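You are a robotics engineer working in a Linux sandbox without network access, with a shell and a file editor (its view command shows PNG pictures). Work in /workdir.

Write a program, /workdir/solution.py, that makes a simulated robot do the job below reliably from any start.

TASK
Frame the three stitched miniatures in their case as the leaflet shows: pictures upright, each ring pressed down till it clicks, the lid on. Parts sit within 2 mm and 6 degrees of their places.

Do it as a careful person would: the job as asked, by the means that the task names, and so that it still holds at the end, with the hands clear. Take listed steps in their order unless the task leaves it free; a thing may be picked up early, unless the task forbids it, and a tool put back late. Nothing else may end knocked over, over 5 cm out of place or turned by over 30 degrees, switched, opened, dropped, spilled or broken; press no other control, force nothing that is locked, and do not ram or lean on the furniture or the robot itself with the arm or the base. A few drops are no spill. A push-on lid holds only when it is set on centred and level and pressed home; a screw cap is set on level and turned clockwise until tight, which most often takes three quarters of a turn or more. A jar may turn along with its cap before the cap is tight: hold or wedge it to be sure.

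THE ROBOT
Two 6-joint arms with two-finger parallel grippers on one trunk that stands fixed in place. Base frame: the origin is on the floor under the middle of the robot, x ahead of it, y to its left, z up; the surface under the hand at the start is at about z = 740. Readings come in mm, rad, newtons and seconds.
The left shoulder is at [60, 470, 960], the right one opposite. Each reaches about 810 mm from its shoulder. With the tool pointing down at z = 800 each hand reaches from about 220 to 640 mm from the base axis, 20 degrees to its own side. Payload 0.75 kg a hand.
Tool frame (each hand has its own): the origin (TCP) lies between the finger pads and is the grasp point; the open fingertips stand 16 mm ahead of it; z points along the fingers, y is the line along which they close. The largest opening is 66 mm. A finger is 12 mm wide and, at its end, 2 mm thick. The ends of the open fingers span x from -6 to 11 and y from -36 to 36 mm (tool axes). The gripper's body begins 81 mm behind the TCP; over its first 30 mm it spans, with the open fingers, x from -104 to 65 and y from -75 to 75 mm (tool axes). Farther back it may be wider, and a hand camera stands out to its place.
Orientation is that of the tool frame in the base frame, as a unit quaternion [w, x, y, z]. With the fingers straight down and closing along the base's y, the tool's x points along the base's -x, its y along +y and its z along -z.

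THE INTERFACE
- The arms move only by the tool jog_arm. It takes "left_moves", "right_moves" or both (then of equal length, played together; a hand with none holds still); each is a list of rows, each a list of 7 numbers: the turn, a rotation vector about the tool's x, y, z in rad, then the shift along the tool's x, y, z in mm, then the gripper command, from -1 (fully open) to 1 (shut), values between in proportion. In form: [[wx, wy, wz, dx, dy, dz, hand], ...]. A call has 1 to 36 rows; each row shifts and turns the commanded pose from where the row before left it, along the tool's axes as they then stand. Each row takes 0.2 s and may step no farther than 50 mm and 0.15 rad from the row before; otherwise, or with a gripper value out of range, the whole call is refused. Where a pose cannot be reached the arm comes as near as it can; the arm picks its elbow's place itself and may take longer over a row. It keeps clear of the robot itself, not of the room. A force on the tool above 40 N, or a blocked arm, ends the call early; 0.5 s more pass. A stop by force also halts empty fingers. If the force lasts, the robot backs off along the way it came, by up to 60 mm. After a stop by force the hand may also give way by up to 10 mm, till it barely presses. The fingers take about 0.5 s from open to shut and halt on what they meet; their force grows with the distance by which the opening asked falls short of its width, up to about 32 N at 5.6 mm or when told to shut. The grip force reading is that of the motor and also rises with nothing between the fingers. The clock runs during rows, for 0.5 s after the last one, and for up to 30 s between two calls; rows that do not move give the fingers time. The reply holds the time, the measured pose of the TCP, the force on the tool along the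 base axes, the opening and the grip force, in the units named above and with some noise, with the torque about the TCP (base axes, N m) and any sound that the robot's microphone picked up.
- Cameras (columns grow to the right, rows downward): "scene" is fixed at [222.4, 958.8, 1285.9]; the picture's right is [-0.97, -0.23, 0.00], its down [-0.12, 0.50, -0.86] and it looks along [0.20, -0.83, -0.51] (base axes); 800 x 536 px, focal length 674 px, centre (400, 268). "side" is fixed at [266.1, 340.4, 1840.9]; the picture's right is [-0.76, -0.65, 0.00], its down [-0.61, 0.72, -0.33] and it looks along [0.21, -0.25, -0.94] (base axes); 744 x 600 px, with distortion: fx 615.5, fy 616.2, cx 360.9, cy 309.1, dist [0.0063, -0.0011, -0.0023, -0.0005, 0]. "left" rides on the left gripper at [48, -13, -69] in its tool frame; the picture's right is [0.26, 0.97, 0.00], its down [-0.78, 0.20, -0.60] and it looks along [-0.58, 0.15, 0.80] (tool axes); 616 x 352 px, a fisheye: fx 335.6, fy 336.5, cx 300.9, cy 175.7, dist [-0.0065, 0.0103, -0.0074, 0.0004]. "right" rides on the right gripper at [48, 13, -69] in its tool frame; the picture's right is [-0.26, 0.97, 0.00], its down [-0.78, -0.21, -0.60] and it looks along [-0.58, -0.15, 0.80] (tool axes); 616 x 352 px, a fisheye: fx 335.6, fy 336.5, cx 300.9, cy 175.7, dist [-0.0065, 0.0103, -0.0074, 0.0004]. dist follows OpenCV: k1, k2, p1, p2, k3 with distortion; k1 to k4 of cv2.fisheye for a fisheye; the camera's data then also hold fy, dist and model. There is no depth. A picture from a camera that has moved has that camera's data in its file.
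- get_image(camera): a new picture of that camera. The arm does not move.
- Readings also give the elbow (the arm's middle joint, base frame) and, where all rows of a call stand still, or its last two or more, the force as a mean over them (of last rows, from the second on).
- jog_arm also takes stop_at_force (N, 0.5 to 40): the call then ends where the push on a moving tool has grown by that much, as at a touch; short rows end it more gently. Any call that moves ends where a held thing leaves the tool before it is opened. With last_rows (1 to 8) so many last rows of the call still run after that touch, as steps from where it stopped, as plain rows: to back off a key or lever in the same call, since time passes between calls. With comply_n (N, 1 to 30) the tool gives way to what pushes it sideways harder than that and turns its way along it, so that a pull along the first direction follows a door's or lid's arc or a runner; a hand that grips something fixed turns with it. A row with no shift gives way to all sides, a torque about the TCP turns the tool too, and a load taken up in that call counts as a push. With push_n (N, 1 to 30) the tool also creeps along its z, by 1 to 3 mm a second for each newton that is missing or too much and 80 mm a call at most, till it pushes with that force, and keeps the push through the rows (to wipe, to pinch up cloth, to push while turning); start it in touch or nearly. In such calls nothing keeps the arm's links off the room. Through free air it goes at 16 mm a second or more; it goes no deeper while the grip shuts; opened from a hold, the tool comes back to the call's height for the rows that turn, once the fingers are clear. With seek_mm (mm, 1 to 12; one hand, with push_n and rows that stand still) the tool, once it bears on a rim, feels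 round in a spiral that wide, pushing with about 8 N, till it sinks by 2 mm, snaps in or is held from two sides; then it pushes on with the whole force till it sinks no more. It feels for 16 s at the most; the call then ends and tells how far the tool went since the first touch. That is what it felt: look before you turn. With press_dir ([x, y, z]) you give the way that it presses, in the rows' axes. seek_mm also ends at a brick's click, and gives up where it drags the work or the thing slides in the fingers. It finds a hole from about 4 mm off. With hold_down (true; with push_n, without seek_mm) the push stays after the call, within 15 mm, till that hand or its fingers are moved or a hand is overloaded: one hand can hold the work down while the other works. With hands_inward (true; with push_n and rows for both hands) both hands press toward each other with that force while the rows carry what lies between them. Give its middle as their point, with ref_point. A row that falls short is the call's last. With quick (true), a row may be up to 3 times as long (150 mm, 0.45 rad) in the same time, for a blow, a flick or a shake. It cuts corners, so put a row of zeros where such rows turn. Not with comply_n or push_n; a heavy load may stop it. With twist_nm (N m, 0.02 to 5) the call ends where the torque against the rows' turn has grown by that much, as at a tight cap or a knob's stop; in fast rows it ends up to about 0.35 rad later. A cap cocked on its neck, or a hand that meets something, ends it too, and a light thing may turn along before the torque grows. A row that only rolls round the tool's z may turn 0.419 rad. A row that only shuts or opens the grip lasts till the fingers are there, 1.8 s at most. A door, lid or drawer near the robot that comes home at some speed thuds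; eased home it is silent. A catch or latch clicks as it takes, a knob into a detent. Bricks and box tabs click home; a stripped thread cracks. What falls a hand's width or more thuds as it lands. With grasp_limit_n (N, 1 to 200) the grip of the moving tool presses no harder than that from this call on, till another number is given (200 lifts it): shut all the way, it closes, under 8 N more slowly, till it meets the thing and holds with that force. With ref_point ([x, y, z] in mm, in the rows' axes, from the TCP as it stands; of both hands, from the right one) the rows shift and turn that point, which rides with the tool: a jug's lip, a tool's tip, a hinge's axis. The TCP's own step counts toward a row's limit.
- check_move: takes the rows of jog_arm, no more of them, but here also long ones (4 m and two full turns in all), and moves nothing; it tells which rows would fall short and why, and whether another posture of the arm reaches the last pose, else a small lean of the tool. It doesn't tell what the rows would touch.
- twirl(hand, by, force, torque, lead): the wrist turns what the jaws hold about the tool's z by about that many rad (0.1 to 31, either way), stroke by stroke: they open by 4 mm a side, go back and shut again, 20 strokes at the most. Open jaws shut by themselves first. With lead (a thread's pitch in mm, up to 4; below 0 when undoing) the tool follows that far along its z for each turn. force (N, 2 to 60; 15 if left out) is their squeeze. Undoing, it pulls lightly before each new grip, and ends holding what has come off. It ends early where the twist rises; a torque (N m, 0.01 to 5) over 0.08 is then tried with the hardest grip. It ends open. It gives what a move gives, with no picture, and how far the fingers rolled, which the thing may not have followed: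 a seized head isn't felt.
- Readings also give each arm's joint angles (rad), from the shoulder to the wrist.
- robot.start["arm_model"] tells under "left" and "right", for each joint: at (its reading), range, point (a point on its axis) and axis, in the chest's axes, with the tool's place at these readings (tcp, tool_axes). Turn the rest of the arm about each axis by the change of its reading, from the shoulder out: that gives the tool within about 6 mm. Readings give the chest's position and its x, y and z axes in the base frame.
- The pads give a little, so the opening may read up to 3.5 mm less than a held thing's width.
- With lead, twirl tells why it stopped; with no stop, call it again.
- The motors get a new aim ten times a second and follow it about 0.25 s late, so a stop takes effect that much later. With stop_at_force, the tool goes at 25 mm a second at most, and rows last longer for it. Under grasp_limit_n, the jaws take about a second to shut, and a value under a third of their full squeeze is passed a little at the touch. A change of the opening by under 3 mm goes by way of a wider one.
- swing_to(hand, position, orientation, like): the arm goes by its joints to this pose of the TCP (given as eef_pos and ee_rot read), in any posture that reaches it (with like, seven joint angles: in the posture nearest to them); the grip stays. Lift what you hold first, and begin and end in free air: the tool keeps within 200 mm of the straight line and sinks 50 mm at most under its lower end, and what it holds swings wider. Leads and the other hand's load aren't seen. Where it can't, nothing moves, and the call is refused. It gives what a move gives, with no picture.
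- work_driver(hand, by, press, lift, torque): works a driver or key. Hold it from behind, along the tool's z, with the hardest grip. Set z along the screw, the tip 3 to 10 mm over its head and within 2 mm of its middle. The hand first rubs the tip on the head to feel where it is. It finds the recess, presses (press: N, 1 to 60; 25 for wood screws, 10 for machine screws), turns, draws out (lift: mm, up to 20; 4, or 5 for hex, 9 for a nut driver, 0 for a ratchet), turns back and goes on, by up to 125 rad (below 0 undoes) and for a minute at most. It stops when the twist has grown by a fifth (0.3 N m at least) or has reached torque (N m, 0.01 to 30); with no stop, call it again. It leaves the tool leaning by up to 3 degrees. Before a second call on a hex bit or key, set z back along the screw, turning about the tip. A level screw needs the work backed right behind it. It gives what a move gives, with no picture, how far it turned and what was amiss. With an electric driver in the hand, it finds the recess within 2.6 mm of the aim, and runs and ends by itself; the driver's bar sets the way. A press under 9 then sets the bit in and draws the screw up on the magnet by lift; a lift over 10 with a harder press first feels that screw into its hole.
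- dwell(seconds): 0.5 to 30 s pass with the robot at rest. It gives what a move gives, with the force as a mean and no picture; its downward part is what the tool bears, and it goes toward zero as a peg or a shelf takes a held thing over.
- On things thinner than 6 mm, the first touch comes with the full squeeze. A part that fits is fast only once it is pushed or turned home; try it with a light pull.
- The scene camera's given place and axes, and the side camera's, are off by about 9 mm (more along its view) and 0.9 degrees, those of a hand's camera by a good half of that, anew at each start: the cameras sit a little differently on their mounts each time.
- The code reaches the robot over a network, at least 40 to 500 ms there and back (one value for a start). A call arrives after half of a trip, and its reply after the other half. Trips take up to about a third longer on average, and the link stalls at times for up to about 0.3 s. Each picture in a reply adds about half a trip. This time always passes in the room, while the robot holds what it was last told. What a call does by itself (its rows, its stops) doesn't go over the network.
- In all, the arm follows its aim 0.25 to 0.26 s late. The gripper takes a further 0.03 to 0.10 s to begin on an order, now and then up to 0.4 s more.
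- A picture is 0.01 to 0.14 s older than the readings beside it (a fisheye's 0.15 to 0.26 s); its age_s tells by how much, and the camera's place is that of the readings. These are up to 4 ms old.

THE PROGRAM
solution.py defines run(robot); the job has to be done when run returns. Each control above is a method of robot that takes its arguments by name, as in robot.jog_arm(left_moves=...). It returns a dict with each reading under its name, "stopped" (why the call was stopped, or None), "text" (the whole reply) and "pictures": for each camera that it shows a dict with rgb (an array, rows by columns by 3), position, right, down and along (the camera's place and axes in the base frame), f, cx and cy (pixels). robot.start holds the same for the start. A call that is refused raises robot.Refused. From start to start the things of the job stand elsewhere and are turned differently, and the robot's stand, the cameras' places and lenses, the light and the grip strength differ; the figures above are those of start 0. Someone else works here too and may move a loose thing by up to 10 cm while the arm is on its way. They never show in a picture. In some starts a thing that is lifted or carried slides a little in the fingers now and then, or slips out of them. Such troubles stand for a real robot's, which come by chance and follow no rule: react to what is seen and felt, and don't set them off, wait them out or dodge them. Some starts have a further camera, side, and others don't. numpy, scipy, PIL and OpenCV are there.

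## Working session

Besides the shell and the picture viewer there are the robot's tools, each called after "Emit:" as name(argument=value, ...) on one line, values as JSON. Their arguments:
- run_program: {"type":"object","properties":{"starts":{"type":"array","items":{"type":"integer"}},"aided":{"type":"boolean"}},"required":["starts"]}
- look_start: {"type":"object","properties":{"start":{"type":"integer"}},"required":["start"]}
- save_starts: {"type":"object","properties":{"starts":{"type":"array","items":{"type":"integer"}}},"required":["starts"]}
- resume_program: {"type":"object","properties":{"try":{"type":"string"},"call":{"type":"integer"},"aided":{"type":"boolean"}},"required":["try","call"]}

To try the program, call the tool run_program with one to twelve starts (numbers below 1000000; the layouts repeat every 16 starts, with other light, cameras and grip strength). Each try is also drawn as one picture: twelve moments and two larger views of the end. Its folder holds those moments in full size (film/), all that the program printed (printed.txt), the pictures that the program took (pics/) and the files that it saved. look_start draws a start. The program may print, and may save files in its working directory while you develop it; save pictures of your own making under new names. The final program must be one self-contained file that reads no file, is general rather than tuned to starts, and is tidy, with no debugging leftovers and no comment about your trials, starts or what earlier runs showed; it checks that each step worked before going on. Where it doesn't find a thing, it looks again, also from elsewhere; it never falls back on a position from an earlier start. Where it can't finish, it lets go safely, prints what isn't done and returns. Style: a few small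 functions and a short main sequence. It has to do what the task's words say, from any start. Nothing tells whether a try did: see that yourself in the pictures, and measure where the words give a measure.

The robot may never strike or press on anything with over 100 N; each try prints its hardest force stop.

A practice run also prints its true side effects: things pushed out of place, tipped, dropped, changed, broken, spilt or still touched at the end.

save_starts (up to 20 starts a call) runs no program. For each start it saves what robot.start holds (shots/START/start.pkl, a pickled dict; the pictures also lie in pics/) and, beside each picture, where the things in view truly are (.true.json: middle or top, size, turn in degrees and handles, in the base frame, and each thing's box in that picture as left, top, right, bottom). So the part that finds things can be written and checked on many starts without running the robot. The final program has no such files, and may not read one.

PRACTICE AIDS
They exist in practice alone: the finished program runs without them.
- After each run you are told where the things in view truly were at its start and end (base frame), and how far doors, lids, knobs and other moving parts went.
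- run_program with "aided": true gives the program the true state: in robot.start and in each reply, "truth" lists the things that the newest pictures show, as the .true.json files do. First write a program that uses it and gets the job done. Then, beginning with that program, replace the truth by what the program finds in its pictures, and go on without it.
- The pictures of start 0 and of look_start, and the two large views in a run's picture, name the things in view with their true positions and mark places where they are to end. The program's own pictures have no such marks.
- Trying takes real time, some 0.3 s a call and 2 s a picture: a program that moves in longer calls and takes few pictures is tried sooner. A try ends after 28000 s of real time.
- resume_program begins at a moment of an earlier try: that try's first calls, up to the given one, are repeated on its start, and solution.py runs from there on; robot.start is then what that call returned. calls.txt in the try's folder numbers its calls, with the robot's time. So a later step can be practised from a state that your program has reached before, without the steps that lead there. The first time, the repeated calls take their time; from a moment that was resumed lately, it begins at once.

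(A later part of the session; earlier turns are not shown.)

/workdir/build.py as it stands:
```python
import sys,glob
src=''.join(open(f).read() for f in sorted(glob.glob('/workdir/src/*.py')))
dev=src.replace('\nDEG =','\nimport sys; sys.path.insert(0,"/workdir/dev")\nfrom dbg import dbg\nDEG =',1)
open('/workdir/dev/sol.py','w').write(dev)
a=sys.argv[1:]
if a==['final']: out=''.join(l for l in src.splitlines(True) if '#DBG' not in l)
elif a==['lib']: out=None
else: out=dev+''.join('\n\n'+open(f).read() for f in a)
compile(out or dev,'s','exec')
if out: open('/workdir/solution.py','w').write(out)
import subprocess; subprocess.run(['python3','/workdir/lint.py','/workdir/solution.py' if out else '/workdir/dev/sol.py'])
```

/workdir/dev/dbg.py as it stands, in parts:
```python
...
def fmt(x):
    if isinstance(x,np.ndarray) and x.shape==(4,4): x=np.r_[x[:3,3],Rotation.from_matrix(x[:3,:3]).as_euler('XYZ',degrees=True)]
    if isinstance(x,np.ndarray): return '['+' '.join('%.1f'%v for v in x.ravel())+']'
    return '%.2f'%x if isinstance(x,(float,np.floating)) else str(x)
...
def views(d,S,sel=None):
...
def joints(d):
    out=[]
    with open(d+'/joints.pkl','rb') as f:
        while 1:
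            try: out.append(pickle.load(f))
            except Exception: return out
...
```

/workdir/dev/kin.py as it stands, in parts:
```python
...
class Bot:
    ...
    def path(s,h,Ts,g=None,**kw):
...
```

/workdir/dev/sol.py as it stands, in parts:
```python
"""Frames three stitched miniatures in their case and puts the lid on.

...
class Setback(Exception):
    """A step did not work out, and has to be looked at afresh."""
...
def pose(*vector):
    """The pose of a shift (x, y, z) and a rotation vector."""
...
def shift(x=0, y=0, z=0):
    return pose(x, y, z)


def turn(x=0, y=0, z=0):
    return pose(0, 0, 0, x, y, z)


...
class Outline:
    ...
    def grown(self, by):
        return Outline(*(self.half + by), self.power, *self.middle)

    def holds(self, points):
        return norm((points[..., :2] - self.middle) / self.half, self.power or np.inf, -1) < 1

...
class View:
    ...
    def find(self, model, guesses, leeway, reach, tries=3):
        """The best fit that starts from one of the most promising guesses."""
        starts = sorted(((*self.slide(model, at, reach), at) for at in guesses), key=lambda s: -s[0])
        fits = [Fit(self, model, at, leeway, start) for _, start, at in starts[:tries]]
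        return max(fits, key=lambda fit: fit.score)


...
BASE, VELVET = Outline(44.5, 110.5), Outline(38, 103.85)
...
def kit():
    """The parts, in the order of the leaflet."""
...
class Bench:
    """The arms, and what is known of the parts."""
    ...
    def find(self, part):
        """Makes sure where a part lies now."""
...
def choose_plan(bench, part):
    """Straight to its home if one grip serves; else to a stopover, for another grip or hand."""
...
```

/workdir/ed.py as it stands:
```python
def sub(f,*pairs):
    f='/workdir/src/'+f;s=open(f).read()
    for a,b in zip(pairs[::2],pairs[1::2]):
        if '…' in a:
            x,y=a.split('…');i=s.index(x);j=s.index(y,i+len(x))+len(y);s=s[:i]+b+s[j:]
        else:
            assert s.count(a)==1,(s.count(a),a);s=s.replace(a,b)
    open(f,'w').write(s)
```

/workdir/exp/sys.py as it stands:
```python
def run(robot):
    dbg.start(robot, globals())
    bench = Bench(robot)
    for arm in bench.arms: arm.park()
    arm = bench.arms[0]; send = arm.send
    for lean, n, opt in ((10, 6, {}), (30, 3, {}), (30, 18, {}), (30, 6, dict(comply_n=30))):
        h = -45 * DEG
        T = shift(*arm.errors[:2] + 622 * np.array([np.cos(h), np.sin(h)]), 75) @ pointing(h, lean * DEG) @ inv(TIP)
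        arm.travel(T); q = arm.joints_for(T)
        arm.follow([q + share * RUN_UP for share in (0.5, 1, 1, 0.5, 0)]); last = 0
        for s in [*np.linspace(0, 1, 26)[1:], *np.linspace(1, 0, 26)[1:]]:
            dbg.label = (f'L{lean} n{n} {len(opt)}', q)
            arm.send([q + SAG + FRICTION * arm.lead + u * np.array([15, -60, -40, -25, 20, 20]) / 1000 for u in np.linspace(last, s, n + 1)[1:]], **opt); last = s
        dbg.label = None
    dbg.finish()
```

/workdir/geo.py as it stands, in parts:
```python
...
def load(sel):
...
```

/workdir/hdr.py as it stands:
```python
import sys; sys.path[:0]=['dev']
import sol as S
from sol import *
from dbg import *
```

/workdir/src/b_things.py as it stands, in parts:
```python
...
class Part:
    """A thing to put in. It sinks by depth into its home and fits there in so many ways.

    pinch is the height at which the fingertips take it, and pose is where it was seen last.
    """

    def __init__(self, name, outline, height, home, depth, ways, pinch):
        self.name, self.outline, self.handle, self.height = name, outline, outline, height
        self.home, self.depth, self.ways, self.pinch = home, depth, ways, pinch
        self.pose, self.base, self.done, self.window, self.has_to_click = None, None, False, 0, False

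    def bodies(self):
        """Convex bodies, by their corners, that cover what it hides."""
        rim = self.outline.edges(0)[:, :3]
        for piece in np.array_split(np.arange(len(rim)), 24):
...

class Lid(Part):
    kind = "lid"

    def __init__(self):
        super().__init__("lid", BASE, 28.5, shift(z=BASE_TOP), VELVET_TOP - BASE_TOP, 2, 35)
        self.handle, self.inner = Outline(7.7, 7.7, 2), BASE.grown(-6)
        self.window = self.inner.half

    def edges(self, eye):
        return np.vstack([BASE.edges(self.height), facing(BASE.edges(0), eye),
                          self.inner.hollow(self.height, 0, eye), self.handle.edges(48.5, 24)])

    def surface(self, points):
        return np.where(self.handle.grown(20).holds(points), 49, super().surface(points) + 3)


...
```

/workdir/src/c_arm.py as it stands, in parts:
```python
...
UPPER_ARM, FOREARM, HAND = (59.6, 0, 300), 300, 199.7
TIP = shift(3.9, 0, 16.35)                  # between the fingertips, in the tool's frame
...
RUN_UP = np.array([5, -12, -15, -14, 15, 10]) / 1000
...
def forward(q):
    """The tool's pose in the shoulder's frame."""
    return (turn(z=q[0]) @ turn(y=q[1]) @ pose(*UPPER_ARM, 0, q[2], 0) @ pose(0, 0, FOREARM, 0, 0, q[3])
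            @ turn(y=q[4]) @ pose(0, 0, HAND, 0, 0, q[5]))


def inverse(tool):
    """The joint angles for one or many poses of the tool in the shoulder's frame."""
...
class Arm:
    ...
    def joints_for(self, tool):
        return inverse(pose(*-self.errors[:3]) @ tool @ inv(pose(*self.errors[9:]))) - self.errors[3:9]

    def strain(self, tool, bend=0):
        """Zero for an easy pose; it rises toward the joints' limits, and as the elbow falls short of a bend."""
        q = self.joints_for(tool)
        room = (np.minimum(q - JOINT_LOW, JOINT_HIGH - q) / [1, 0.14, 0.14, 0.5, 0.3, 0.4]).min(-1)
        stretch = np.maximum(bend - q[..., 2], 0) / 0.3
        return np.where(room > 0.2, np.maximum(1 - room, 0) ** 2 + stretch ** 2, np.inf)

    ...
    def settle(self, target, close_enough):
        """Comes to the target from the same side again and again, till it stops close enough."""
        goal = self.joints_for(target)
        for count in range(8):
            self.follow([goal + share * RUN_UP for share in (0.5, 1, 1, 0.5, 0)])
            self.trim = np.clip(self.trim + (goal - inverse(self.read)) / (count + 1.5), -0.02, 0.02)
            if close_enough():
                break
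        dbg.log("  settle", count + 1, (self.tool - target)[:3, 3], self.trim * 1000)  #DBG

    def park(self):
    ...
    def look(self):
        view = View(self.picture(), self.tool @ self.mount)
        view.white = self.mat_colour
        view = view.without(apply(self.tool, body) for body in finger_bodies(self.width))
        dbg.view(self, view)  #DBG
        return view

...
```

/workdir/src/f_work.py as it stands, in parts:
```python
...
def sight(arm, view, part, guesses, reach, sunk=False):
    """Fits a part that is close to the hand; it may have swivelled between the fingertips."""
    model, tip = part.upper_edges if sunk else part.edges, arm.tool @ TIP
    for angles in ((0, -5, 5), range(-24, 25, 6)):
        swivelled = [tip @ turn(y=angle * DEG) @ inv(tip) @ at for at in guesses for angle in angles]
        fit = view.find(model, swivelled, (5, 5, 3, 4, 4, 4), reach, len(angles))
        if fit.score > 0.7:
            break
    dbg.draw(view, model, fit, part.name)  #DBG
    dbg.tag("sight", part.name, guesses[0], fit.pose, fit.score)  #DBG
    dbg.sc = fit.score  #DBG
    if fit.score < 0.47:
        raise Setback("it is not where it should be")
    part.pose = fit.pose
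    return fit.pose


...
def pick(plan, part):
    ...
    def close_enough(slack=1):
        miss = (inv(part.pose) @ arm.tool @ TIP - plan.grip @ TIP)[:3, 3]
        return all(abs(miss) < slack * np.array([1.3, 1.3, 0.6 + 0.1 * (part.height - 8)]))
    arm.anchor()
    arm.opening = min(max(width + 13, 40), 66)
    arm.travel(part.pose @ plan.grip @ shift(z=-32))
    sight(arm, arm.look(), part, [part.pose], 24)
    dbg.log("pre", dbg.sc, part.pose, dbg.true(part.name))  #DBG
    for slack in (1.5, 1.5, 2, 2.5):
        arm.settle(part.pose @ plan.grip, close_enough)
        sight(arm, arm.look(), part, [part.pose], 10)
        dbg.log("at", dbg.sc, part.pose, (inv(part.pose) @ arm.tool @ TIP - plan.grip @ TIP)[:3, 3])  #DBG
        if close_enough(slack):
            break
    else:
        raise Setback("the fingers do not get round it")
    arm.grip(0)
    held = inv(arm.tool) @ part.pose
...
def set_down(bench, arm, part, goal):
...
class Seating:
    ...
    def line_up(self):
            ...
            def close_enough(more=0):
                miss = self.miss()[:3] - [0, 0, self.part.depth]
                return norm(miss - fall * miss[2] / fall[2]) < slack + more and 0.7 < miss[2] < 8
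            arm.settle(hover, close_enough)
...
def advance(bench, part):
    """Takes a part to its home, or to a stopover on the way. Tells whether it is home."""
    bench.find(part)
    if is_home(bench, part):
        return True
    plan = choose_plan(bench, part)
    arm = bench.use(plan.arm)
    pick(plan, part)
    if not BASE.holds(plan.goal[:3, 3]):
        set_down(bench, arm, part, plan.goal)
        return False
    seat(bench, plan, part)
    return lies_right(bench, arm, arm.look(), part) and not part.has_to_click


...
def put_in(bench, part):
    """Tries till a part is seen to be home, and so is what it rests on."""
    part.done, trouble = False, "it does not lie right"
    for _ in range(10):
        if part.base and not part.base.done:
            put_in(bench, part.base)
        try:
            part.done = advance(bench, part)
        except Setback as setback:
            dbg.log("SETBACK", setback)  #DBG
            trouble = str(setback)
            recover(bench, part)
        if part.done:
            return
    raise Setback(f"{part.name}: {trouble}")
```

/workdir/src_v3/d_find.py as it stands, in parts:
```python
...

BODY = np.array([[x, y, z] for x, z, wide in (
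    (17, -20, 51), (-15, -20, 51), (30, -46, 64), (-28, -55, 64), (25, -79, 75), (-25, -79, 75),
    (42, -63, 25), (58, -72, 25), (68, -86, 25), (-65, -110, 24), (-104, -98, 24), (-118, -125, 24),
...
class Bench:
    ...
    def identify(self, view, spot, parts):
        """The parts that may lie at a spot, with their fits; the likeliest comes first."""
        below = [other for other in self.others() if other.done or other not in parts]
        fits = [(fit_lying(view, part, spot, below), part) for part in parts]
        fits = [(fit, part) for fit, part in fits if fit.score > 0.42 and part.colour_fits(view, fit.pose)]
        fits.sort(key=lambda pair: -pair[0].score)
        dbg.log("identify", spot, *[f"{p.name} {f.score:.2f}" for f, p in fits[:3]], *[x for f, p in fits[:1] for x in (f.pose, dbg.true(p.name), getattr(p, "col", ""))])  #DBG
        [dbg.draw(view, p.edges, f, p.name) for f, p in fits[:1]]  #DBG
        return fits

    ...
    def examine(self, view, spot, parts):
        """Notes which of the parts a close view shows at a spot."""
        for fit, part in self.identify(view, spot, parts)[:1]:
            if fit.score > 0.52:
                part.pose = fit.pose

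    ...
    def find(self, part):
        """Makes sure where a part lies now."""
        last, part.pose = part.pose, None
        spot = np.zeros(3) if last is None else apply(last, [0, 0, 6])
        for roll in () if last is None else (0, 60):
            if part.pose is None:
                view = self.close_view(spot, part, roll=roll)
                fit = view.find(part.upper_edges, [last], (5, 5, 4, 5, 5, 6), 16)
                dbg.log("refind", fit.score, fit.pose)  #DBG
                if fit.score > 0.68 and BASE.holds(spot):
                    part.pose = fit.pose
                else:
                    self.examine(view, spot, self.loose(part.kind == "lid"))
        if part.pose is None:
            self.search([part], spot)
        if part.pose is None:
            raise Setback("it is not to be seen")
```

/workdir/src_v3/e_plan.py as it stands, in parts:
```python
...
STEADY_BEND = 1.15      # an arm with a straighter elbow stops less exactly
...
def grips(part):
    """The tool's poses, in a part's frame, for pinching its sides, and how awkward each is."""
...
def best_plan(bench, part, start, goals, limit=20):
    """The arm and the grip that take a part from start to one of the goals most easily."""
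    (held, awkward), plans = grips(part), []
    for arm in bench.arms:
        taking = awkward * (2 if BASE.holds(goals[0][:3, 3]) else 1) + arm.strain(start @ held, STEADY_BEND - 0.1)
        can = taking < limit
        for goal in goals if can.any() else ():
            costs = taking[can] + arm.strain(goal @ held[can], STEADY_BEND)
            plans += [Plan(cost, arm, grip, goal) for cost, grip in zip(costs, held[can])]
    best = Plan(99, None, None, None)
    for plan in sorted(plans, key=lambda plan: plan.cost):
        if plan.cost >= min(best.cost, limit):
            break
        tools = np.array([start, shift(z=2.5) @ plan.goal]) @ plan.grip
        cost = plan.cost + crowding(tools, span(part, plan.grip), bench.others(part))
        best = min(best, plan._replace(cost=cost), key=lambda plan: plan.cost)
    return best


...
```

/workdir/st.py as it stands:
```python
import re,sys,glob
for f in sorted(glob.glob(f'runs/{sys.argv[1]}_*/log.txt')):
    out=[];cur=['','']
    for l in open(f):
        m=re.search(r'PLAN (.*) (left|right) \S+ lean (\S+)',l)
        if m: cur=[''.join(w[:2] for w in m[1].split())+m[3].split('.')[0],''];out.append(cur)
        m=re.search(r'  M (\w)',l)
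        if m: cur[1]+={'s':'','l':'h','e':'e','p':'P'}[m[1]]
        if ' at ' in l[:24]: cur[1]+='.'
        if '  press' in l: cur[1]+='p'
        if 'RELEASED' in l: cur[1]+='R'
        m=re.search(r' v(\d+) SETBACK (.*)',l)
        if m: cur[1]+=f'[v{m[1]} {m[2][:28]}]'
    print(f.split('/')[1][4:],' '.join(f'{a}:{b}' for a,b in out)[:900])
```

View /workdir/v/b.png

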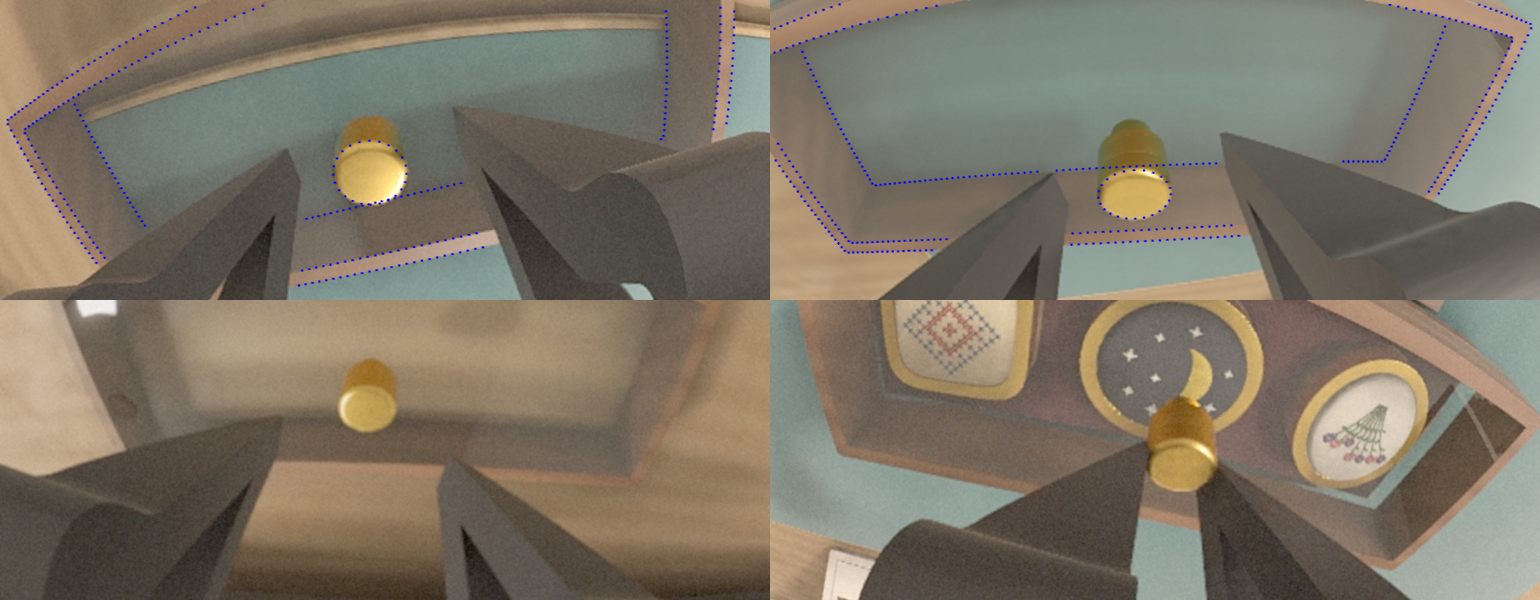

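```bash
cd /workdir; cat > t.py <<'E'
exec(open('/workdir/hdr.py').read())
import re,glob
from multiprocessing import Pool
def job(d):
    K={p.name:p for p in kit()};K['lid'].inner=BASE.grown(-5.7);rng=np.random.default_rng(0);o=[]
    for v in views(d,S,'sight'):
        t=[t for t in v.x['tags'] if t[0]=='sight'][0];p=K[t[1]]
        if t[4]<0.35 or not(p.kind=='lid' or t[4]<0.72 or rng.random()<0.1):continue
        r=[];a=rng.random()*6.28;off=shift(np.cos(a)*35,np.sin(a)*35)@t[3]@turn(z=0.3)
        for f in (0.03,0.02,0.013):
            v.faint=f;g=v.find(p.edges,[t[3]],(5,5,3,4,4,4),4);w=v.find(p.edges,[off],(5,5,3,4,4,4),20)
            r+=[g.score,w.score if norm((w.pose-t[3])[:3,3])>8 else 0]
        o.append((p.kind,r))
    return o
o=sum(Pool(4).map(job,sorted(glob.glob('runs/022_*'))),[])
for k in('back','miniature','ring','lid'):
    a=np.array([r for n,r in o if n==k])*100;print(k,len(a),*[fmt(np.percentile(a[:,i],[0,5,50]))+fmt(np.percentile(a[:,i+1],[50,95,100])) for i in(0,2,4)])
E
time python3 t.py
```

```text
back 49 [43.0 65.4 76.4][10.2 18.7 20.8] [48.1 73.1 82.8][14.4 23.4 25.6] [52.1 79.5 87.3][19.7 30.7 32.0]
miniature 51 [56.8 63.0 76.0][12.6 19.3 23.6] [64.9 68.3 79.3][17.8 24.1 32.2] [66.0 71.8 80.8][23.4 33.1 40.6]
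ring 49 [56.0 64.7 77.5][14.9 21.7 27.9] [60.0 69.4 79.8][18.8 26.5 33.3] [63.2 72.1 81.8][24.5 34.7 38.9]
lid 104 [43.1 44.8 62.1][8.3 16.6 18.2] [51.0 57.2 69.0][13.5 20.7 23.8] [55.9 64.6 75.3][19.3 27.4 31.9]
real	0m41.938s
user	1m13.199s
sys	0m3.111s
```

```bash
cd /workdir; cat > t.py <<'E'
from ed import sub
sub('c_arm.py','''        """Comes to the target from the same side again and again, till it stops close enough."""
        goal = self.joints_for(target)
''','''        """Comes to the target from the same side again and again, till it stops close enough.

        The wrist keeps the fingers from swinging sideways, where they would meet a part.
        """
        goal = self.joints_for(target)
        start = forward(goal + RUN_UP)
        sideways = (inv(forward(goal) @ TIP) @ start @ TIP)[1, 3] / (HAND + TIP[2, 3])
        run_up = inverse(start @ shift(z=-HAND) @ turn(x=sideways) @ shift(z=HAND)) - goal
''','goal + share * RUN_UP','goal + share * run_up')
sub('b_things.py','''pose is where it was seen last.
    """
''','''pose is where it was seen last.
    """
    least_score = 0.45      # for a fit to be believed
''',
'''        self.pose, self.base, self.done, self.window, self.has_to_click = None, None, False, 0, False
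''','''        self.pose, self.base, self.window, self.grips_tried = None, None, 0, []
        self.done, self.has_to_click = False, False
''',
'''class Lid(Part):
    kind = "lid"
''','''class Lid(Part):
    """The glazed lid. Its wooden edges show only faintly against the table."""
    kind, least_score = "lid", 0.32
''','BASE.grown(-6)','BASE.grown(-5.75)')
sub('d_find.py','fit.score > 0.42 and part.colour_fits','fit.score > 0.4 and part.colour_fits','fit.score > 0.52:','fit.score > part.least_score + 0.07:')
sub('e_plan.py','''    (held, awkward), plans = grips(part), []
    for arm in bench.arms:
        taking = awkward * (2 if BASE.holds(goals[0][:3, 3]) else 1) + arm.strain(start @ held, STEADY_BEND - 0.1)
''','''    (held, awkward), plans = grips(part), []
    failures = sum(abs(start @ held - tool)[:, :3, :3].max((1, 2)) < 0.3 for tool in part.grips_tried)
    awkward = awkward * (2 if BASE.holds(goals[0][:3, 3]) else 1) + 0.7 * failures
    for arm in bench.arms:
        taking = awkward + arm.strain(start @ held, STEADY_BEND - 0.1)
''')
sub('f_work.py','fit.score < 0.47','fit.score < part.least_score',
'''    def close_enough(slack=1):…(part.height - 8)]))
''','''    def close_enough(slack=1, axes=3):
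        miss = (inv(part.pose) @ arm.tool @ TIP - plan.grip @ TIP)[:3, 3]
        return all(abs(miss / [1.3, 1.3, 0.6 + 0.1 * (part.height - 8)])[:axes] < slack)
    part.grips_tried.append(part.pose @ plan.grip)
''',
'''    for slack in (1.5, 1.5, 2, 2.5):
''','''    arm.settle(shift(z=15) @ part.pose @ plan.grip, partial(close_enough, 2, 2))
    sight(arm, arm.look(), part, [part.pose], 10)
    dbg.log("over", dbg.sc, part.pose, (inv(part.pose) @ arm.tool @ TIP - plan.grip @ TIP)[:3, 3])  #DBG
    for slack in (1.5, 1.5, 2, 2.5):
''',
'''        set_down(bench, arm, part, plan.goal)
''','''        set_down(bench, arm, part, plan.goal)
        part.grips_tried.clear()
''',
'''    part.done, trouble = False, "it does not lie right"
    for _ in range(10):
''','''    part.done, troubles = False, ["it does not lie right"]
    for _ in range(12):
''','trouble = str(setback)','troubles.append(str(setback))',
'''            return
    raise Setback(f"{part.name}: {trouble}")''','''            return
        if troubles.count(NOT_SEEN) == 3:
            break
    raise Setback(f"{part.name}: {troubles[-1]}")''')
sub('d_find.py','''raise Setback("it is not to be seen")''','raise Setback(NOT_SEEN)','''
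BODY = np.array(''','''
NOT_SEEN = "it is not to be seen lying face up"
BODY = np.array(''')
E
python3 t.py; python3 build.py; f(){ grep -vE "gap" runs/022_start$1/log.txt | grep -E " v($2) " | sed -E 's/^ *[0-9]+ +[0-9]+ c[0-9]+ //; s/-0\.0/0/g; s/  +/ /g; s/ case [^]]*\]//' | cut -c1-150; }; f 6 "4[89]|5[01]"; f 29 "6[6-9]|7[01]" | grep -v anchored; grep -h "gap" runs/022_start14/log.txt | grep right | sed -n '1,3p;60,62p'; grep -h -A1 RELEASED runs/022_*/log.txt | grep FLAT | awk '{print $6}' | sort | head -5 | tr '\n' ' '; grep -h -A1 "RELEASED moon" runs/022_start{2,3,8}/log.txt | cut -c20-120
```

```text
undefined set() unused {'_'}
v48 M seat 0.80 [-4.4 2.4 11.5 0.6 0.7 0.2] p3.7 F [-6.2 10.3 0.9] TRUE[-4.0 2.0 26.4 1.0 -154.0]
v48 settle 6 [-0.1 -0.5 0.7] [-0.3 -1.9 1.4 -0.2 0.1 2.0]
v49 M line_up 0.81 [0.6 -1.8 9.1 -0.3 -0.5 -0.1] p3.7 F [2.5 -2.3 2.4] TRUE[1.0 -2.0 24.4 1.0 -154.0]
v49 settle 8 [1.1 1.6 1.3] [-0.1 -1.5 -1.9 0.1 2.6 1.6]
v50 M line_up 0.82 [2.0 0.9 10.2 -0.3 -0.4 0.1] p3.7 F [-0.4 -0.5 2.1] TRUE[2.0 1.0 24.4 0.0 -154.0]
v50 settle 2 [-0.1 0.8 -3.5] [1.3 -2.1 -2.3 -1.3 2.0 3.6]
v51 M line_up 0.82 [-0.3 0.6 4.5 0.1 0.3 0.0] p3.7 F [-5.0 6.0 1.7] TRUE[0.0 0.0 19.4 0.0 -154.0]
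v51 SETBACK it does not get over its home
v66 refind 0.81 [-166.4 41.1 -9.5 0.0 0.6 -0.8]
v66 identify [-165.0 40.0 -3.0] square back 0.71 [-166.3 41.0 -9.7 -0.1 0.4 -0.7] TRUE[-167.0 42.0 -8.6 0.0 179.0] [5.0 4.7 3.4 0.9 5.2 4.0]
v66 PLAN square back right 0.68 lean 15.00 [0.0 -68.0 15.0 0 0.0 -90.0]
v67 SETBACK it is not where it should be
v68 CASE 0.74 [0.1 -0.6 1.1 0.1 0.5 0.0]
v69 refind 0.06 [-155.1 42.6 -2.2 -3.0 -3.9 -2.2]
v69 identify [-166.2 41.0 -3.7]
v70 refind 0.02 [-173.6 43.8 -10.7 -0.1 -2.1 -2.9]
v70 identify [-166.2 41.0 -3.7]
v71 identify [-206.0 97.0 6.0] square back 0.85 [-206.0 95.1 -8.0 -1.7 0.8 89.6] TRUE[-207.0 97.0 -8.6 0.0 -180.0] [5.4 4.7 3.3 3.5 5.0 3.8]
v71 PLAN square back right 0.83 lean 15.00 [0.0 -68.0 15.0 0 0.0 0.0]
 108   60 c31 v8    gap right [-1.4 -1.1 -1.0 -0.3 1.0 -0.8] 0
 113   63 c33 v8    gap right [-1.3 -1.1 -0.9 -0.2 0.5 -0.5] 0
 119   66 c35 v8    gap right [-1.5 -0.9 -0.9 0.1 0.1 -0.7] 0
 691  508 c253 v78    gap right [-1.4 -0.7 -0.9 -0.2 -0.3 0.5] 0
 698  513 c255 v79    gap right [-0.8 -0.6 -0.9 -1.8 0.8 -0.3] 0
 703  516 c257 v80    gap right [-0.7 -0.7 -1.1 -0.6 0.7 0.9] 0
0.62 0.64 0.65 0.68 0.69 RELEASED moon 0.84 [0.4 2.9 -1.6 -0.2 0.3 -0.3] hi -1.49 TRUE[1.0 1.0 19.9 0.0 0.0]
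   FLAT 0.74 112.63 [-0.2 2.1 -0.1 -0.0 0.0 -0.2]

 RELEASED moon 0.87 [0.3 0.2 0.1 -0.5 0.7 -0.4] hi 0.44 TRUE[1.0 1.0 19.9 0.0 0.0]
    FLAT 0.87 87.97 [0.4 0.3 -0.0 -0.0 0.0 -0.4]

 RELEASED moon 0.87 [0.8 0.5 -2.2 -0.5 -1.5 0.3] hi -1.63 TRUE[1.0 1.0 19.9 0.0 0.0]
    FLAT 0.83 91.79 [-0.6 1.3 -0.0 0.0 0.0 0.2]

RELEASED moon 0.84 [-0.5 -2.6 -0.3 0.7 -0.6 1.5] hi 0.12 TRUE[-1.0 0.0 19.9 0.0 0.0]
   FLAT 0.82 111.52 [-0.7 -2.7 -0.0 0.0 -0.0 1.3]

RELEASED moon 0.88 [-0.5 -0.1 -0.2 -0.4 1.0 0.8] hi 0.18 TRUE[-1.0 0.0 19.9 0.0 0.0]
   FLAT 0.87 88.57 [-0.4 -0.0 -0.0 0.0 0.0 1.0]

RELEASED moon 0.89 [-0.2 -0.5 -0.3 0.3 -0.1 0.7] hi -0.20 TRUE[-1.0 0.0 19.9 0.0 0.0]
   FLAT 0.88 91.71 [-0.2 -0.3 -0.0 0.0 -0.0 0.7]

 RELEASED moon 0.83 [-1.2 -2.5 0.0 0.8 -0.4 0.7] hi 0.34 TRUE[-1.0 0.0 19.9 0.0 0.0]
    FLAT 0.82 108.28 [-1.3 -2.6 -0.0 0.0 -0.0 0.5]

 RELEASED moon 0.84 [-1.0 -0.3 -0.7 -0.8 0.7 -0.3] hi -0.31 TRUE[-1.0 0.0 19.9 0.0 0.0]
    FLAT 0.83 89.77 [-1.2 0.0 -0.0 -0.0 0.0 -0.1]

 RELEASED moon 0.84 [-0.9 -0.5 -0.4 0.2 -0.6 0.2] hi -0.20 TRUE[-1.0 0.0 19.9 0.0 0.0]
    FLAT 0.84 92.47 [-1.0 -0.3 -0.0 0.0 -0.0 0.1]
```

```bash
cd /workdir; cat > t.py <<'E'
from ed import sub
sub('f_work.py','and 0.7 < miss[2] < 8','and 0.7 - more < miss[2] < 8 + more')
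E
python3 t.py; python3 build.py; cat > t.py <<'E'
exec(open('/workdir/hdr.py').read())
class R:
    start=pickle.load(open('shots/12/start.pkl','rb'))
b=Bench(R());a=b.arms[0]
J={j['c']:j for j in joints('runs/022_start10')};q=J[151]['read'];a.read=forward(q)
def follow(path):
    for p in path[:2]: print(fmt((p-q)*1e3),fmt(inv(forward(q)@TIP)@forward(p)@TIP))
a.follow=follow;a.settle(a.tool,lambda:True)
p=b.parts[1];p.pose=shift(-190,424,-9)
for k in range(4):
    pl=choose_plan(b,p);print(pl.cost,fmt(p.pose@pl.grip));p.grips_tried.append(p.pose@pl.grip)
E
python3 t.py
```

```text
undefined set() unused {'_'}
[2.5 -6.0 -7.5 19.0 18.1 -13.7] [-0.9 0.1 -2.9 0.5 -0.2 0.3]
[5.0 -12.0 -15.0 38.0 36.3 -27.3] [-1.7 0.0 -5.9 1.0 -0.4 0.5]
1.4418832777073458 [-190.2 423.2 14.1 155.8 -6.3 -76.4]
1.4418832777073458 [-189.8 424.8 14.1 -155.8 6.3 103.6]
1.4420985972724758 [-189.8 423.2 14.1 155.8 6.3 -103.6]
1.4635918256482072 [-190.2 424.8 14.1 -155.8 -6.3 76.4]
```

Emit:
run_program(starts=[10,8,0,36,39,41,43,44,21,58], aided=true)

```text
start 10: the program ran to its end; ended at 1228 s after 655 calls; force stops 0; side effects: none; picture: runs/023_start10/film.png
truly, at the start (base frame, mm): oval frame back middle [574.0, 246.0, 753.0], turned -78.0 degrees; posy miniature middle [372.0, 103.0, 755.0], turned 109.0 degrees; square frame back middle [512.0, 140.0, 753.0], turned -111.0 degrees; sampler miniature middle [639.0, 182.0, 755.0], turned -81.0 degrees; round frame back middle [310.0, 405.0, 744.0], turned 136.0 degrees; moon miniature middle [403.0, 217.0, 755.0], turned 102.0 degrees; case lid middle [570.0, -275.0, 773.0], turned -90.0 degrees; oval frame ring middle [414.0, -419.0, 751.0], turned -174.0 degrees; square frame ring middle [385.0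, -119.0, 753.0], turned -95.0 degrees; round frame ring middle [406.0, -212.0, 753.0], turned 5.0 degrees; miniature case middle [500.0, -20.0, 758.0], turned -90.0 degrees; teal project board middle [540.0, -20.0, 747.0], turned -90.0 degrees
truly, at the end (base frame, mm): oval frame back middle [502.0, 48.0, 768.0], turned -89.0 degrees; posy miniature middle [502.0, 47.0, 775.0], turned -89.0 degrees; square frame back middle [501.0, -88.0, 768.0], turned -180.0 degrees; sampler miniature middle [502.0, -88.0, 775.0], turned 0.0 degrees; round frame back middle [501.0, -20.0, 768.0], turned -172.0 degrees; moon miniature middle [501.0, -20.0, 775.0], turned -89.0 degrees; case lid middle [502.0, -19.0, 785.0], turned -90.0 degrees; oval frame ring middle [502.0, 48.0, 776.0], turned -88.0 degrees; square frame ring middle [501.0, -88.0, 776.0], turned 90.0 degrees; round frame ring middle [501.0, -20.0, 776.0], turned -85.0 degrees
The three miniatures are framed and the lid is on.

start 8: the program ran to its end; ended at 1187 s after 709 calls; force stops 0; side effects: none; picture: runs/023_start8/film.png
truly, at the start (base frame, mm): oval frame back middle [370.0, 174.0, 751.0], turned 178.0 degrees; posy miniature middle [620.0, 408.0, 755.0], turned -54.0 degrees; square frame back middle [549.0, 310.0, 753.0], turned 140.0 degrees; sampler miniature middle [418.0, 242.0, 755.0], turned 107.0 degrees; round frame back middle [663.0, 130.0, 753.0], turned -136.0 degrees; moon miniature middle [402.0, 419.0, 755.0], turned 61.0 degrees; case lid middle [636.0, -245.0, 773.0], turned 36.0 degrees; oval frame ring middle [426.0, -255.0, 753.0], turned -114.0 degrees; square frame ring middle [367.0, 43.0, 751.0], turned -116.0 degrees; round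 frame ring middle [602.0, -93.0, 753.0], turned -62.0 degrees; miniature case middle [500.0, 80.0, 758.0], turned -90.0 degrees; teal project board middle [540.0, 80.0, 747.0], turned -90.0 degrees
truly, at the end (base frame, mm): oval frame back middle [499.0, 147.0, 768.0], turned -92.0 degrees; posy miniature middle [499.0, 147.0, 775.0], turned -91.0 degrees; square frame back middle [500.0, 11.0, 768.0], turned 0.0 degrees; sampler miniature middle [499.0, 11.0, 775.0], turned -180.0 degrees; round frame back middle [500.0, 79.0, 768.0], turned -86.0 degrees; moon miniature middle [500.0, 79.0, 775.0], turned -92.0 degrees; case lid middle [501.0, 78.0, 785.0], turned -90.0 degrees; oval frame ring middle [499.0, 147.0, 776.0], turned -91.0 degrees; square frame ring middle [500.0, 11.0, 776.0], turned -90.0 degrees; round frame ring middle [500.0, 79.0, 776.0], turned 116.0 degrees
The three miniatures are framed and the lid is on.

start 0: the program ran to its end; ended at 980 s after 540 calls; force stops 0; side effects: none; picture: runs/023_start0/film.png
truly, at the start (base frame, mm): oval frame back middle [384.0, 430.0, 753.0], turned -49.0 degrees; posy miniature middle [518.0, 520.0, 746.0], turned -6.0 degrees; square frame back middle [586.0, 344.0, 753.0], turned 0.0 degrees; sampler miniature middle [465.0, 406.0, 755.0], turned 14.0 degrees; round frame back middle [640.0, 207.0, 753.0], turned 107.0 degrees; moon miniature middle [665.0, 320.0, 755.0], turned -108.0 degrees; case lid middle [574.0, -290.0, 773.0], turned -174.0 degrees; oval frame ring middle [391.0, -325.0, 750.0], turned 30.0 degrees; square frame ring middle [392.0, 59.0, 753.0], turned 15.0 degrees; round frame ring middle [666.0, -182.0, 753.0], turned -4.0 degrees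; miniature case middle [500.0, 80.0, 758.0], turned -90.0 degrees; teal project board middle [540.0, 80.0, 747.0], turned -90.0 degrees
truly, at the end (base frame, mm): oval frame back middle [501.0, 148.0, 768.0], turned 92.0 degrees; posy miniature middle [501.0, 148.0, 775.0], turned -88.0 degrees; square frame back middle [500.0, 12.0, 768.0], turned 180.0 degrees; sampler miniature middle [500.0, 13.0, 775.0], turned 180.0 degrees; round frame back middle [501.0, 80.0, 768.0], turned 76.0 degrees; moon miniature middle [501.0, 80.0, 775.0], turned -90.0 degrees; case lid middle [501.0, 79.0, 785.0], turned -90.0 degrees; oval frame ring middle [501.0, 148.0, 776.0], turned 92.0 degrees; square frame ring middle [500.0, 12.0, 776.0], turned 0.0 degrees; round frame ring middle [501.0, 80.0, 776.0], turned -180.0 degrees
The three miniatures are framed and the lid is on.

start 36: the program ran to its end; ended at 1181 s after 656 calls; force stops 0; side effects: none; picture: runs/023_start36/film.png
truly, at the start (base frame, mm): oval frame back middle [381.0, 276.0, 753.0], turned 123.0 degrees; posy miniature middle [617.0, 325.0, 755.0], turned 88.0 degrees; square frame back middle [408.0, 107.0, 753.0], turned 26.0 degrees; sampler miniature middle [613.0, 222.0, 755.0], turned 27.0 degrees; round frame back middle [594.0, 139.0, 753.0], turned 29.0 degrees; moon miniature middle [526.0, 333.0, 755.0], turned -110.0 degrees; case lid middle [597.0, -199.0, 773.0], turned 151.0 degrees; oval frame ring middle [397.0, -235.0, 753.0], turned -109.0 degrees; square frame ring middle [373.0, -112.0, 753.0], turned -153.0 degrees; round frame ring middle [384.0, -315.0, 753.0], turned 2.0 degrees; miniature case middle [500.0, 30.0, 758.0], turned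 -90.0 degrees; teal project board middle [540.0, 30.0, 747.0], turned -90.0 degrees
truly, at the end (base frame, mm): oval frame back middle [501.0, 98.0, 768.0], turned -90.0 degrees; posy miniature middle [501.0, 98.0, 775.0], turned -89.0 degrees; square frame back middle [500.0, -38.0, 768.0], turned 90.0 degrees; sampler miniature middle [500.0, -38.0, 775.0], turned 0.0 degrees; round frame back middle [501.0, 31.0, 768.0], turned 0.0 degrees; moon miniature middle [502.0, 31.0, 775.0], turned -89.0 degrees; case lid middle [502.0, 31.0, 785.0], turned 90.0 degrees; oval frame ring middle [501.0, 98.0, 776.0], turned -87.0 degrees; square frame ring middle [500.0, -38.0, 776.0], turned 90.0 degrees; round frame ring middle [501.0, 31.0, 776.0], turned -87.0 degrees
The three miniatures are framed and the lid is on.

start 39: the program ran to its end; ended at 1289 s after 726 calls; force stops 0; side effects: none; picture: runs/023_start39/film.png
truly, at the start (base frame, mm): oval frame back middle [389.0, 382.0, 750.0], turned -58.0 degrees; posy miniature middle [391.0, 158.0, 755.0], turned 97.0 degrees; square frame back middle [363.0, 297.0, 750.0], turned 178.0 degrees; sampler miniature middle [621.0, 120.0, 755.0], turned -30.0 degrees; round frame back middle [635.0, 348.0, 753.0], turned 70.0 degrees; moon miniature middle [570.0, 453.0, 746.0], turned 41.0 degrees; case lid middle [626.0, -117.0, 773.0], turned -77.0 degrees; oval frame ring middle [388.0, -52.0, 753.0], turned -136.0 degrees; square frame ring middle [492.0, -404.0, 753.0], turned -15.0 degrees; round frame ring middle [500.0, -289.0, 753.0], turned 20.0 degrees; miniature case middle [500.0, -20.0, 758.0], turned -90.0 degrees; teal project board middle [540.0, -20.0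, 747.0], turned -90.0 degrees
truly, at the end (base frame, mm): oval frame back middle [501.0, 49.0, 768.0], turned 90.0 degrees; posy miniature middle [500.0, 49.0, 775.0], turned -89.0 degrees; square frame back middle [501.0, -88.0, 768.0], turned -180.0 degrees; sampler miniature middle [501.0, -88.0, 775.0], turned -180.0 degrees; round frame back middle [501.0, -19.0, 768.0], turned 36.0 degrees; moon miniature middle [501.0, -19.0, 775.0], turned -90.0 degrees; case lid middle [502.0, -19.0, 785.0], turned -90.0 degrees; oval frame ring middle [501.0, 49.0, 776.0], turned -89.0 degrees; square frame ring middle [501.0, -88.0, 776.0], turned -90.0 degrees; round frame ring middle [501.0, -19.0, 776.0], turned 171.0 degrees
The three miniatures are framed and the lid is on.

start 41: the program ran to its end; ended at 1019 s after 532 calls; force stops 0; side effects: none; picture: runs/023_start41/film.png
truly, at the start (base frame, mm): oval frame back middle [590.0, 342.0, 753.0], turned 101.0 degrees; posy miniature middle [398.0, 197.0, 755.0], turned -116.0 degrees; square frame back middle [360.0, 366.0, 750.0], turned 170.0 degrees; sampler miniature middle [586.0, -32.0, 755.0], turned 142.0 degrees; round frame back middle [400.0, 22.0, 753.0], turned -102.0 degrees; moon miniature middle [568.0, 474.0, 746.0], turned 126.0 degrees; case lid middle [596.0, -308.0, 773.0], turned 89.0 degrees; oval frame ring middle [389.0, -56.0, 753.0], turned 7.0 degrees; square frame ring middle [597.0, 78.0, 753.0], turned 173.0 degrees; round frame ring middle [465.0, -325.0, 753.0], turned 117.0 degrees; miniature case middle [500.0, 30.0, 758.0], turned -90.0 degrees; teal project board middle [540.0, 30.0, 747.0], turned -90.0 degrees
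truly, at the end (base frame, mm): oval frame back middle [500.0, 99.0, 768.0], turned 90.0 degrees; posy miniature middle [500.0, 99.0, 775.0], turned -90.0 degrees; square frame back middle [500.0, -36.0, 768.0], turned -90.0 degrees; sampler miniature middle [500.0, -36.0, 775.0], turned 180.0 degrees; round frame back middle [501.0, 32.0, 768.0], turned -45.0 degrees; moon miniature middle [502.0, 32.0, 775.0], turned -91.0 degrees; case lid middle [501.0, 32.0, 785.0], turned 90.0 degrees; oval frame ring middle [500.0, 99.0, 776.0], turned 92.0 degrees; square frame ring middle [500.0, -36.0, 776.0], turned 90.0 degrees; round frame ring middle [501.0, 32.0, 776.0], turned -154.0 degrees
The three miniatures are framed and the lid is on.

start 43: the program ran to its end; ended at 1152 s after 529 calls; force stops 0; side effects: none; picture: runs/023_start43/film.png
truly, at the start (base frame, mm): oval frame back middle [672.0, 297.0, 744.0], turned -168.0 degrees; posy miniature middle [701.0, -134.0, 755.0], turned 157.0 degrees; square frame back middle [545.0, 231.0, 751.0], turned 141.0 degrees; sampler miniature middle [463.0, -127.0, 755.0], turned -128.0 degrees; round frame back middle [431.0, 102.0, 753.0], turned 61.0 degrees; moon miniature middle [671.0, 173.0, 755.0], turned -18.0 degrees; case lid middle [561.0, -388.0, 773.0], turned -20.0 degrees; oval frame ring middle [598.0, -518.0, 753.0], turned 94.0 degrees; square frame ring middle [411.0, -48.0, 750.0], turned 170.0 degrees; round frame ring middle [401.0, -618.0, 744.0], turned -151.0 degrees; miniature case middle [550.0, -170.0, 758.0], turned -90.0 degrees; teal project board middle [590.0, -170.0, 747.0], turned -90.0 degrees
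truly, at the end (base frame, mm): oval frame back middle [550.0, -103.0, 768.0], turned 89.0 degrees; posy miniature middle [550.0, -103.0, 775.0], turned -92.0 degrees; square frame back middle [550.0, -238.0, 768.0], turned 90.0 degrees; sampler miniature middle [549.0, -238.0, 775.0], turned 180.0 degrees; round frame back middle [550.0, -170.0, 768.0], turned 32.0 degrees; moon miniature middle [550.0, -170.0, 775.0], turned -89.0 degrees; case lid middle [551.0, -170.0, 785.0], turned -90.0 degrees; oval frame ring middle [550.0, -103.0, 776.0], turned 88.0 degrees; square frame ring middle [550.0, -238.0, 776.0], turned 90.0 degrees; round frame ring middle [550.0, -170.0, 776.0], turned -151.0 degrees; miniature case middle [550.0, -170.0, 758.0], turned -90.0 degrees
The three miniatures are framed and the lid is on.

start 44: the program ran to its end; ended at 1005 s after 593 calls; force stops 0; side effects: none; picture: runs/023_start44/film.png
truly, at the start (base frame, mm): oval frame back middle [459.0, 374.0, 752.0], turned -142.0 degrees; posy miniature middle [462.0, 196.0, 755.0], turned -78.0 degrees; square frame back middle [536.0, 142.0, 753.0], turned -150.0 degrees; sampler miniature middle [371.0, 329.0, 754.0], turned -4.0 degrees; round frame back middle [620.0, 88.0, 753.0], turned -119.0 degrees; moon miniature middle [657.0, 417.0, 746.0], turned 89.0 degrees; case lid middle [597.0, -263.0, 773.0], turned -115.0 degrees; oval frame ring middle [425.0, -349.0, 753.0], turned -177.0 degrees; square frame ring middle [382.0, -83.0, 753.0], turned -47.0 degrees; round frame ring middle [632.0, -57.0, 753.0], turned 102.0 degrees; miniature case middle [500.0, -20.0, 758.0], turned -90.0 degrees; teal project board middle [540.0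, -20.0, 747.0], turned -90.0 degrees
truly, at the end (base frame, mm): oval frame back middle [501.0, 48.0, 768.0], turned 90.0 degrees; posy miniature middle [502.0, 48.0, 775.0], turned -91.0 degrees; square frame back middle [502.0, -88.0, 768.0], turned -180.0 degrees; sampler miniature middle [502.0, -89.0, 775.0], turned -90.0 degrees; round frame back middle [501.0, -20.0, 768.0], turned -150.0 degrees; moon miniature middle [501.0, -20.0, 775.0], turned -91.0 degrees; case lid middle [502.0, -20.0, 785.0], turned -90.0 degrees; oval frame ring middle [501.0, 48.0, 776.0], turned 87.0 degrees; square frame ring middle [502.0, -88.0, 776.0], turned 180.0 degrees; round frame ring middle [501.0, -20.0, 776.0], turned 160.0 degrees
The three miniatures are framed and the lid is on.

start 21: the program ran to its end; ended at 1288 s after 686 calls; force stops 0; side effects: none; picture: runs/023_start21/film.png
truly, at the start (base frame, mm): oval frame back middle [373.0, 312.0, 752.0], turned 174.0 degrees; posy miniature middle [591.0, 10.0, 755.0], turned -144.0 degrees; square frame back middle [631.0, 354.0, 753.0], turned -14.0 degrees; sampler miniature middle [649.0, 280.0, 755.0], turned -104.0 degrees; round frame back middle [473.0, 299.0, 753.0], turned 143.0 degrees; moon miniature middle [538.0, 429.0, 753.0], turned 116.0 degrees; case lid middle [570.0, -225.0, 773.0], turned -90.0 degrees; oval frame ring middle [666.0, -126.0, 753.0], turned -105.0 degrees; square frame ring middle [371.0, -50.0, 752.0], turned 149.0 degrees; round frame ring middle [464.0, -379.0, 749.0], turned 30.0 degrees; miniature case middle [500.0, 30.0, 758.0], turned -90.0 degrees; teal project board middle [540.0, 30.0, 747.0], turned -90.0 degrees
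truly, at the end (base frame, mm): oval frame back middle [501.0, 99.0, 768.0], turned -92.0 degrees; posy miniature middle [501.0, 100.0, 775.0], turned -92.0 degrees; square frame back middle [501.0, -37.0, 768.0], turned -90.0 degrees; sampler miniature middle [501.0, -38.0, 775.0], turned -90.0 degrees; round frame back middle [501.0, 31.0, 768.0], turned 175.0 degrees; moon miniature middle [501.0, 31.0, 775.0], turned -92.0 degrees; case lid middle [502.0, 32.0, 785.0], turned -90.0 degrees; oval frame ring middle [501.0, 99.0, 776.0], turned 87.0 degrees; square frame ring middle [501.0, -37.0, 776.0], turned 90.0 degrees; round frame ring middle [501.0, 31.0, 776.0], turned 150.0 degrees
The three miniatures are framed and the lid is on.

start 58: the program ran to its end; ended at 1093 s after 572 calls; force stops 0; side effects: none; picture: runs/023_start58/film.png
truly, at the start (base frame, mm): oval frame back middle [574.0, 246.0, 753.0], turned -78.0 degrees; posy miniature middle [372.0, 103.0, 755.0], turned 109.0 degrees; square frame back middle [512.0, 140.0, 753.0], turned -111.0 degrees; sampler miniature middle [639.0, 182.0, 755.0], turned -81.0 degrees; round frame back middle [310.0, 405.0, 744.0], turned 136.0 degrees; moon miniature middle [403.0, 217.0, 755.0], turned 102.0 degrees; case lid middle [570.0, -275.0, 773.0], turned -90.0 degrees; oval frame ring middle [414.0, -419.0, 751.0], turned -174.0 degrees; square frame ring middle [385.0, -119.0, 753.0], turned -95.0 degrees; round frame ring middle [406.0, -212.0, 753.0], turned 5.0 degrees; miniature case middle [500.0, -20.0, 758.0], turned -90.0 degrees; teal project board middle [540.0, -20.0, 747.0], turned -90.0 degrees
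truly, at the end (base frame, mm): oval frame back middle [501.0, 48.0, 768.0], turned -88.0 degrees; posy miniature middle [500.0, 48.0, 775.0], turned -87.0 degrees; square frame back middle [502.0, -87.0, 768.0], turned 90.0 degrees; sampler miniature middle [502.0, -87.0, 775.0], turned 0.0 degrees; round frame back middle [501.0, -19.0, 768.0], turned -158.0 degrees; moon miniature middle [501.0, -19.0, 775.0], turned -90.0 degrees; case lid middle [501.0, -18.0, 785.0], turned -90.0 degrees; oval frame ring middle [501.0, 48.0, 776.0], turned -88.0 degrees; square frame ring middle [502.0, -87.0, 776.0], turned 91.0 degrees; round frame ring middle [501.0, -19.0, 776.0], turned -113.0 degrees
The three miniatures are framed and the lid is on.
```

```bash
cd /workdir; python3 st.py 023; cp -r src src_v4
```

```text
start0 ovba0:.hhheePR roba20:.hheeeePR sqba30:[v62 it is not where it should be] sqba30:.heePR po0:.hhheeePR mo20:.hheePR sa30:.heePR ovri0:. ovri0:.hhheepppPR rori30:. rori15:.heepppPR sqri30:.hepPRRRRR li0:. li15:.hheeppppppPR
start10 ovba20:.hePR roba30:.[v50 it is not where it should be] roba20:.heePR sqba5:. sqba10:.hheeeeeheeeeeheeeee[v94 it does not go in] sqba10:.heeeeeheeePR po20:.hePR mo30:..heeePR sa30:. sa10:.heePR ovri0:. ovri20:..hepPR rori20:.heppPR sqri10:.heeppPRRRRR li20:.heepppppPR
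start21 ovba15:.hePR roba20:.heePR sqba10:. sqba25:[v63 it is not where it should be] sqba25:[v68 a pose was out of reach] sqba25:[v72 a pose was out of reach] sqba-20:[v76 a pose was out of reach] sqba25:[v79 a pose was out of reach] sqba-20:[v82 a pose was out of reach] sqba25:[v86 a pose was out of reach] sqba-20:[v90 a pose was out of reach] sqba-5:. sqba25:.hePR po40:.hhePRRR mo20:.hePRRR sa20:. sa25:.hePR ovri35:.. ovri10:.hepPR rori30:.heepPR sqri25:.heepPRRRRR li30:.heepppppPR
start36 ovba10:.hePR roba20:.heeeeehheeeeeheeeee[v64 it does not go in] roba20:.hhhePR sqba35:.hePR po-5:.hhhePR mo20:.hheePR sa20:. sa25:.hheePR ovri0:.. ovri10:.hhepPR rori30:.hhepPR sqri25:.heepPRRRRR li35:.heppppppppppPR
start39 ovba20:.hheePR roba30:.heeeeehheeeeehheeeee[v72 it does not go in] roba20:.hePR sqba10:. sqba10:.hheeeeeheeeeehheeeee[v116 it does not go in] sqba10:.heeeeehheeeeehhePR po20:.heePR mo30:.hheePR sa30:. sa10:.heePR ovri20:.heepPR rori20:.hhheepPR sqri10:.hhepPRRRRR li30:.hepppppPR
start41 ovba10:.hePR roba20:.hheePR sqba-5:. sqba25:.heeePR po10:.hePR mo20:.hePR sa35:.heeeePR ovri20:.hheeppPR rori30:.hheeppPR sqri35:. sqri25:.hepPRRRRR li30:.hhheepppppppppPR
start43 ovba25:. ovba25:.heePR roba0:. roba10:.heeePR sqba0:. sqba10:.heeePR po52:. po20:.hePR mo35:[v101 it is not where it should be] mo20:. mo10:.hePR sa0:.hhePR ovri20:.hepPR rori10:.heeppPR sqri0:.hepPRRRRRR li10:.heppppppPR
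start44 ovba20:.hePR roba35:...hhheePR sqba10:.. sqba10:[v67 it is not where it should be] sqba30:.heePR po20:.heePRRR po25:.heePR mo10:. mo20:.hheePR sa20:. sa15:.heePR ovri0:. ovri20:.hepPR rori40:.hheppPR sqri15:.hhepPRRRRR li25:.heepppppPR
start58 ovba20:.heeePR roba30:.heeeePR sqba5:. sqba10:.hePR po20:.hePR mo30:.heeePR sa30:.. sa10:.hhePR ovri0:. ovri20:.heepppPR rori20:.hhepPR sqri10:.hhepPRRRRR li20:.heppppppPR
start8 ovba0:.hhhePR roba35:.[v48 it is not where it should be] roba15:[v53 it is not where it should be] roba15:..heeeeeheeeeehheeePR sqba30:.hhheePR po0:.heePR mo15:.hheePR sa30:.hheePR ovri0:. ovri0:.heeppPRRR ovri0:.hhhePR rori30:. rori15:.hheeeeeppppppPR sqri30:.hheeppPRRRRR li20:. li15:.hepppppPR
```

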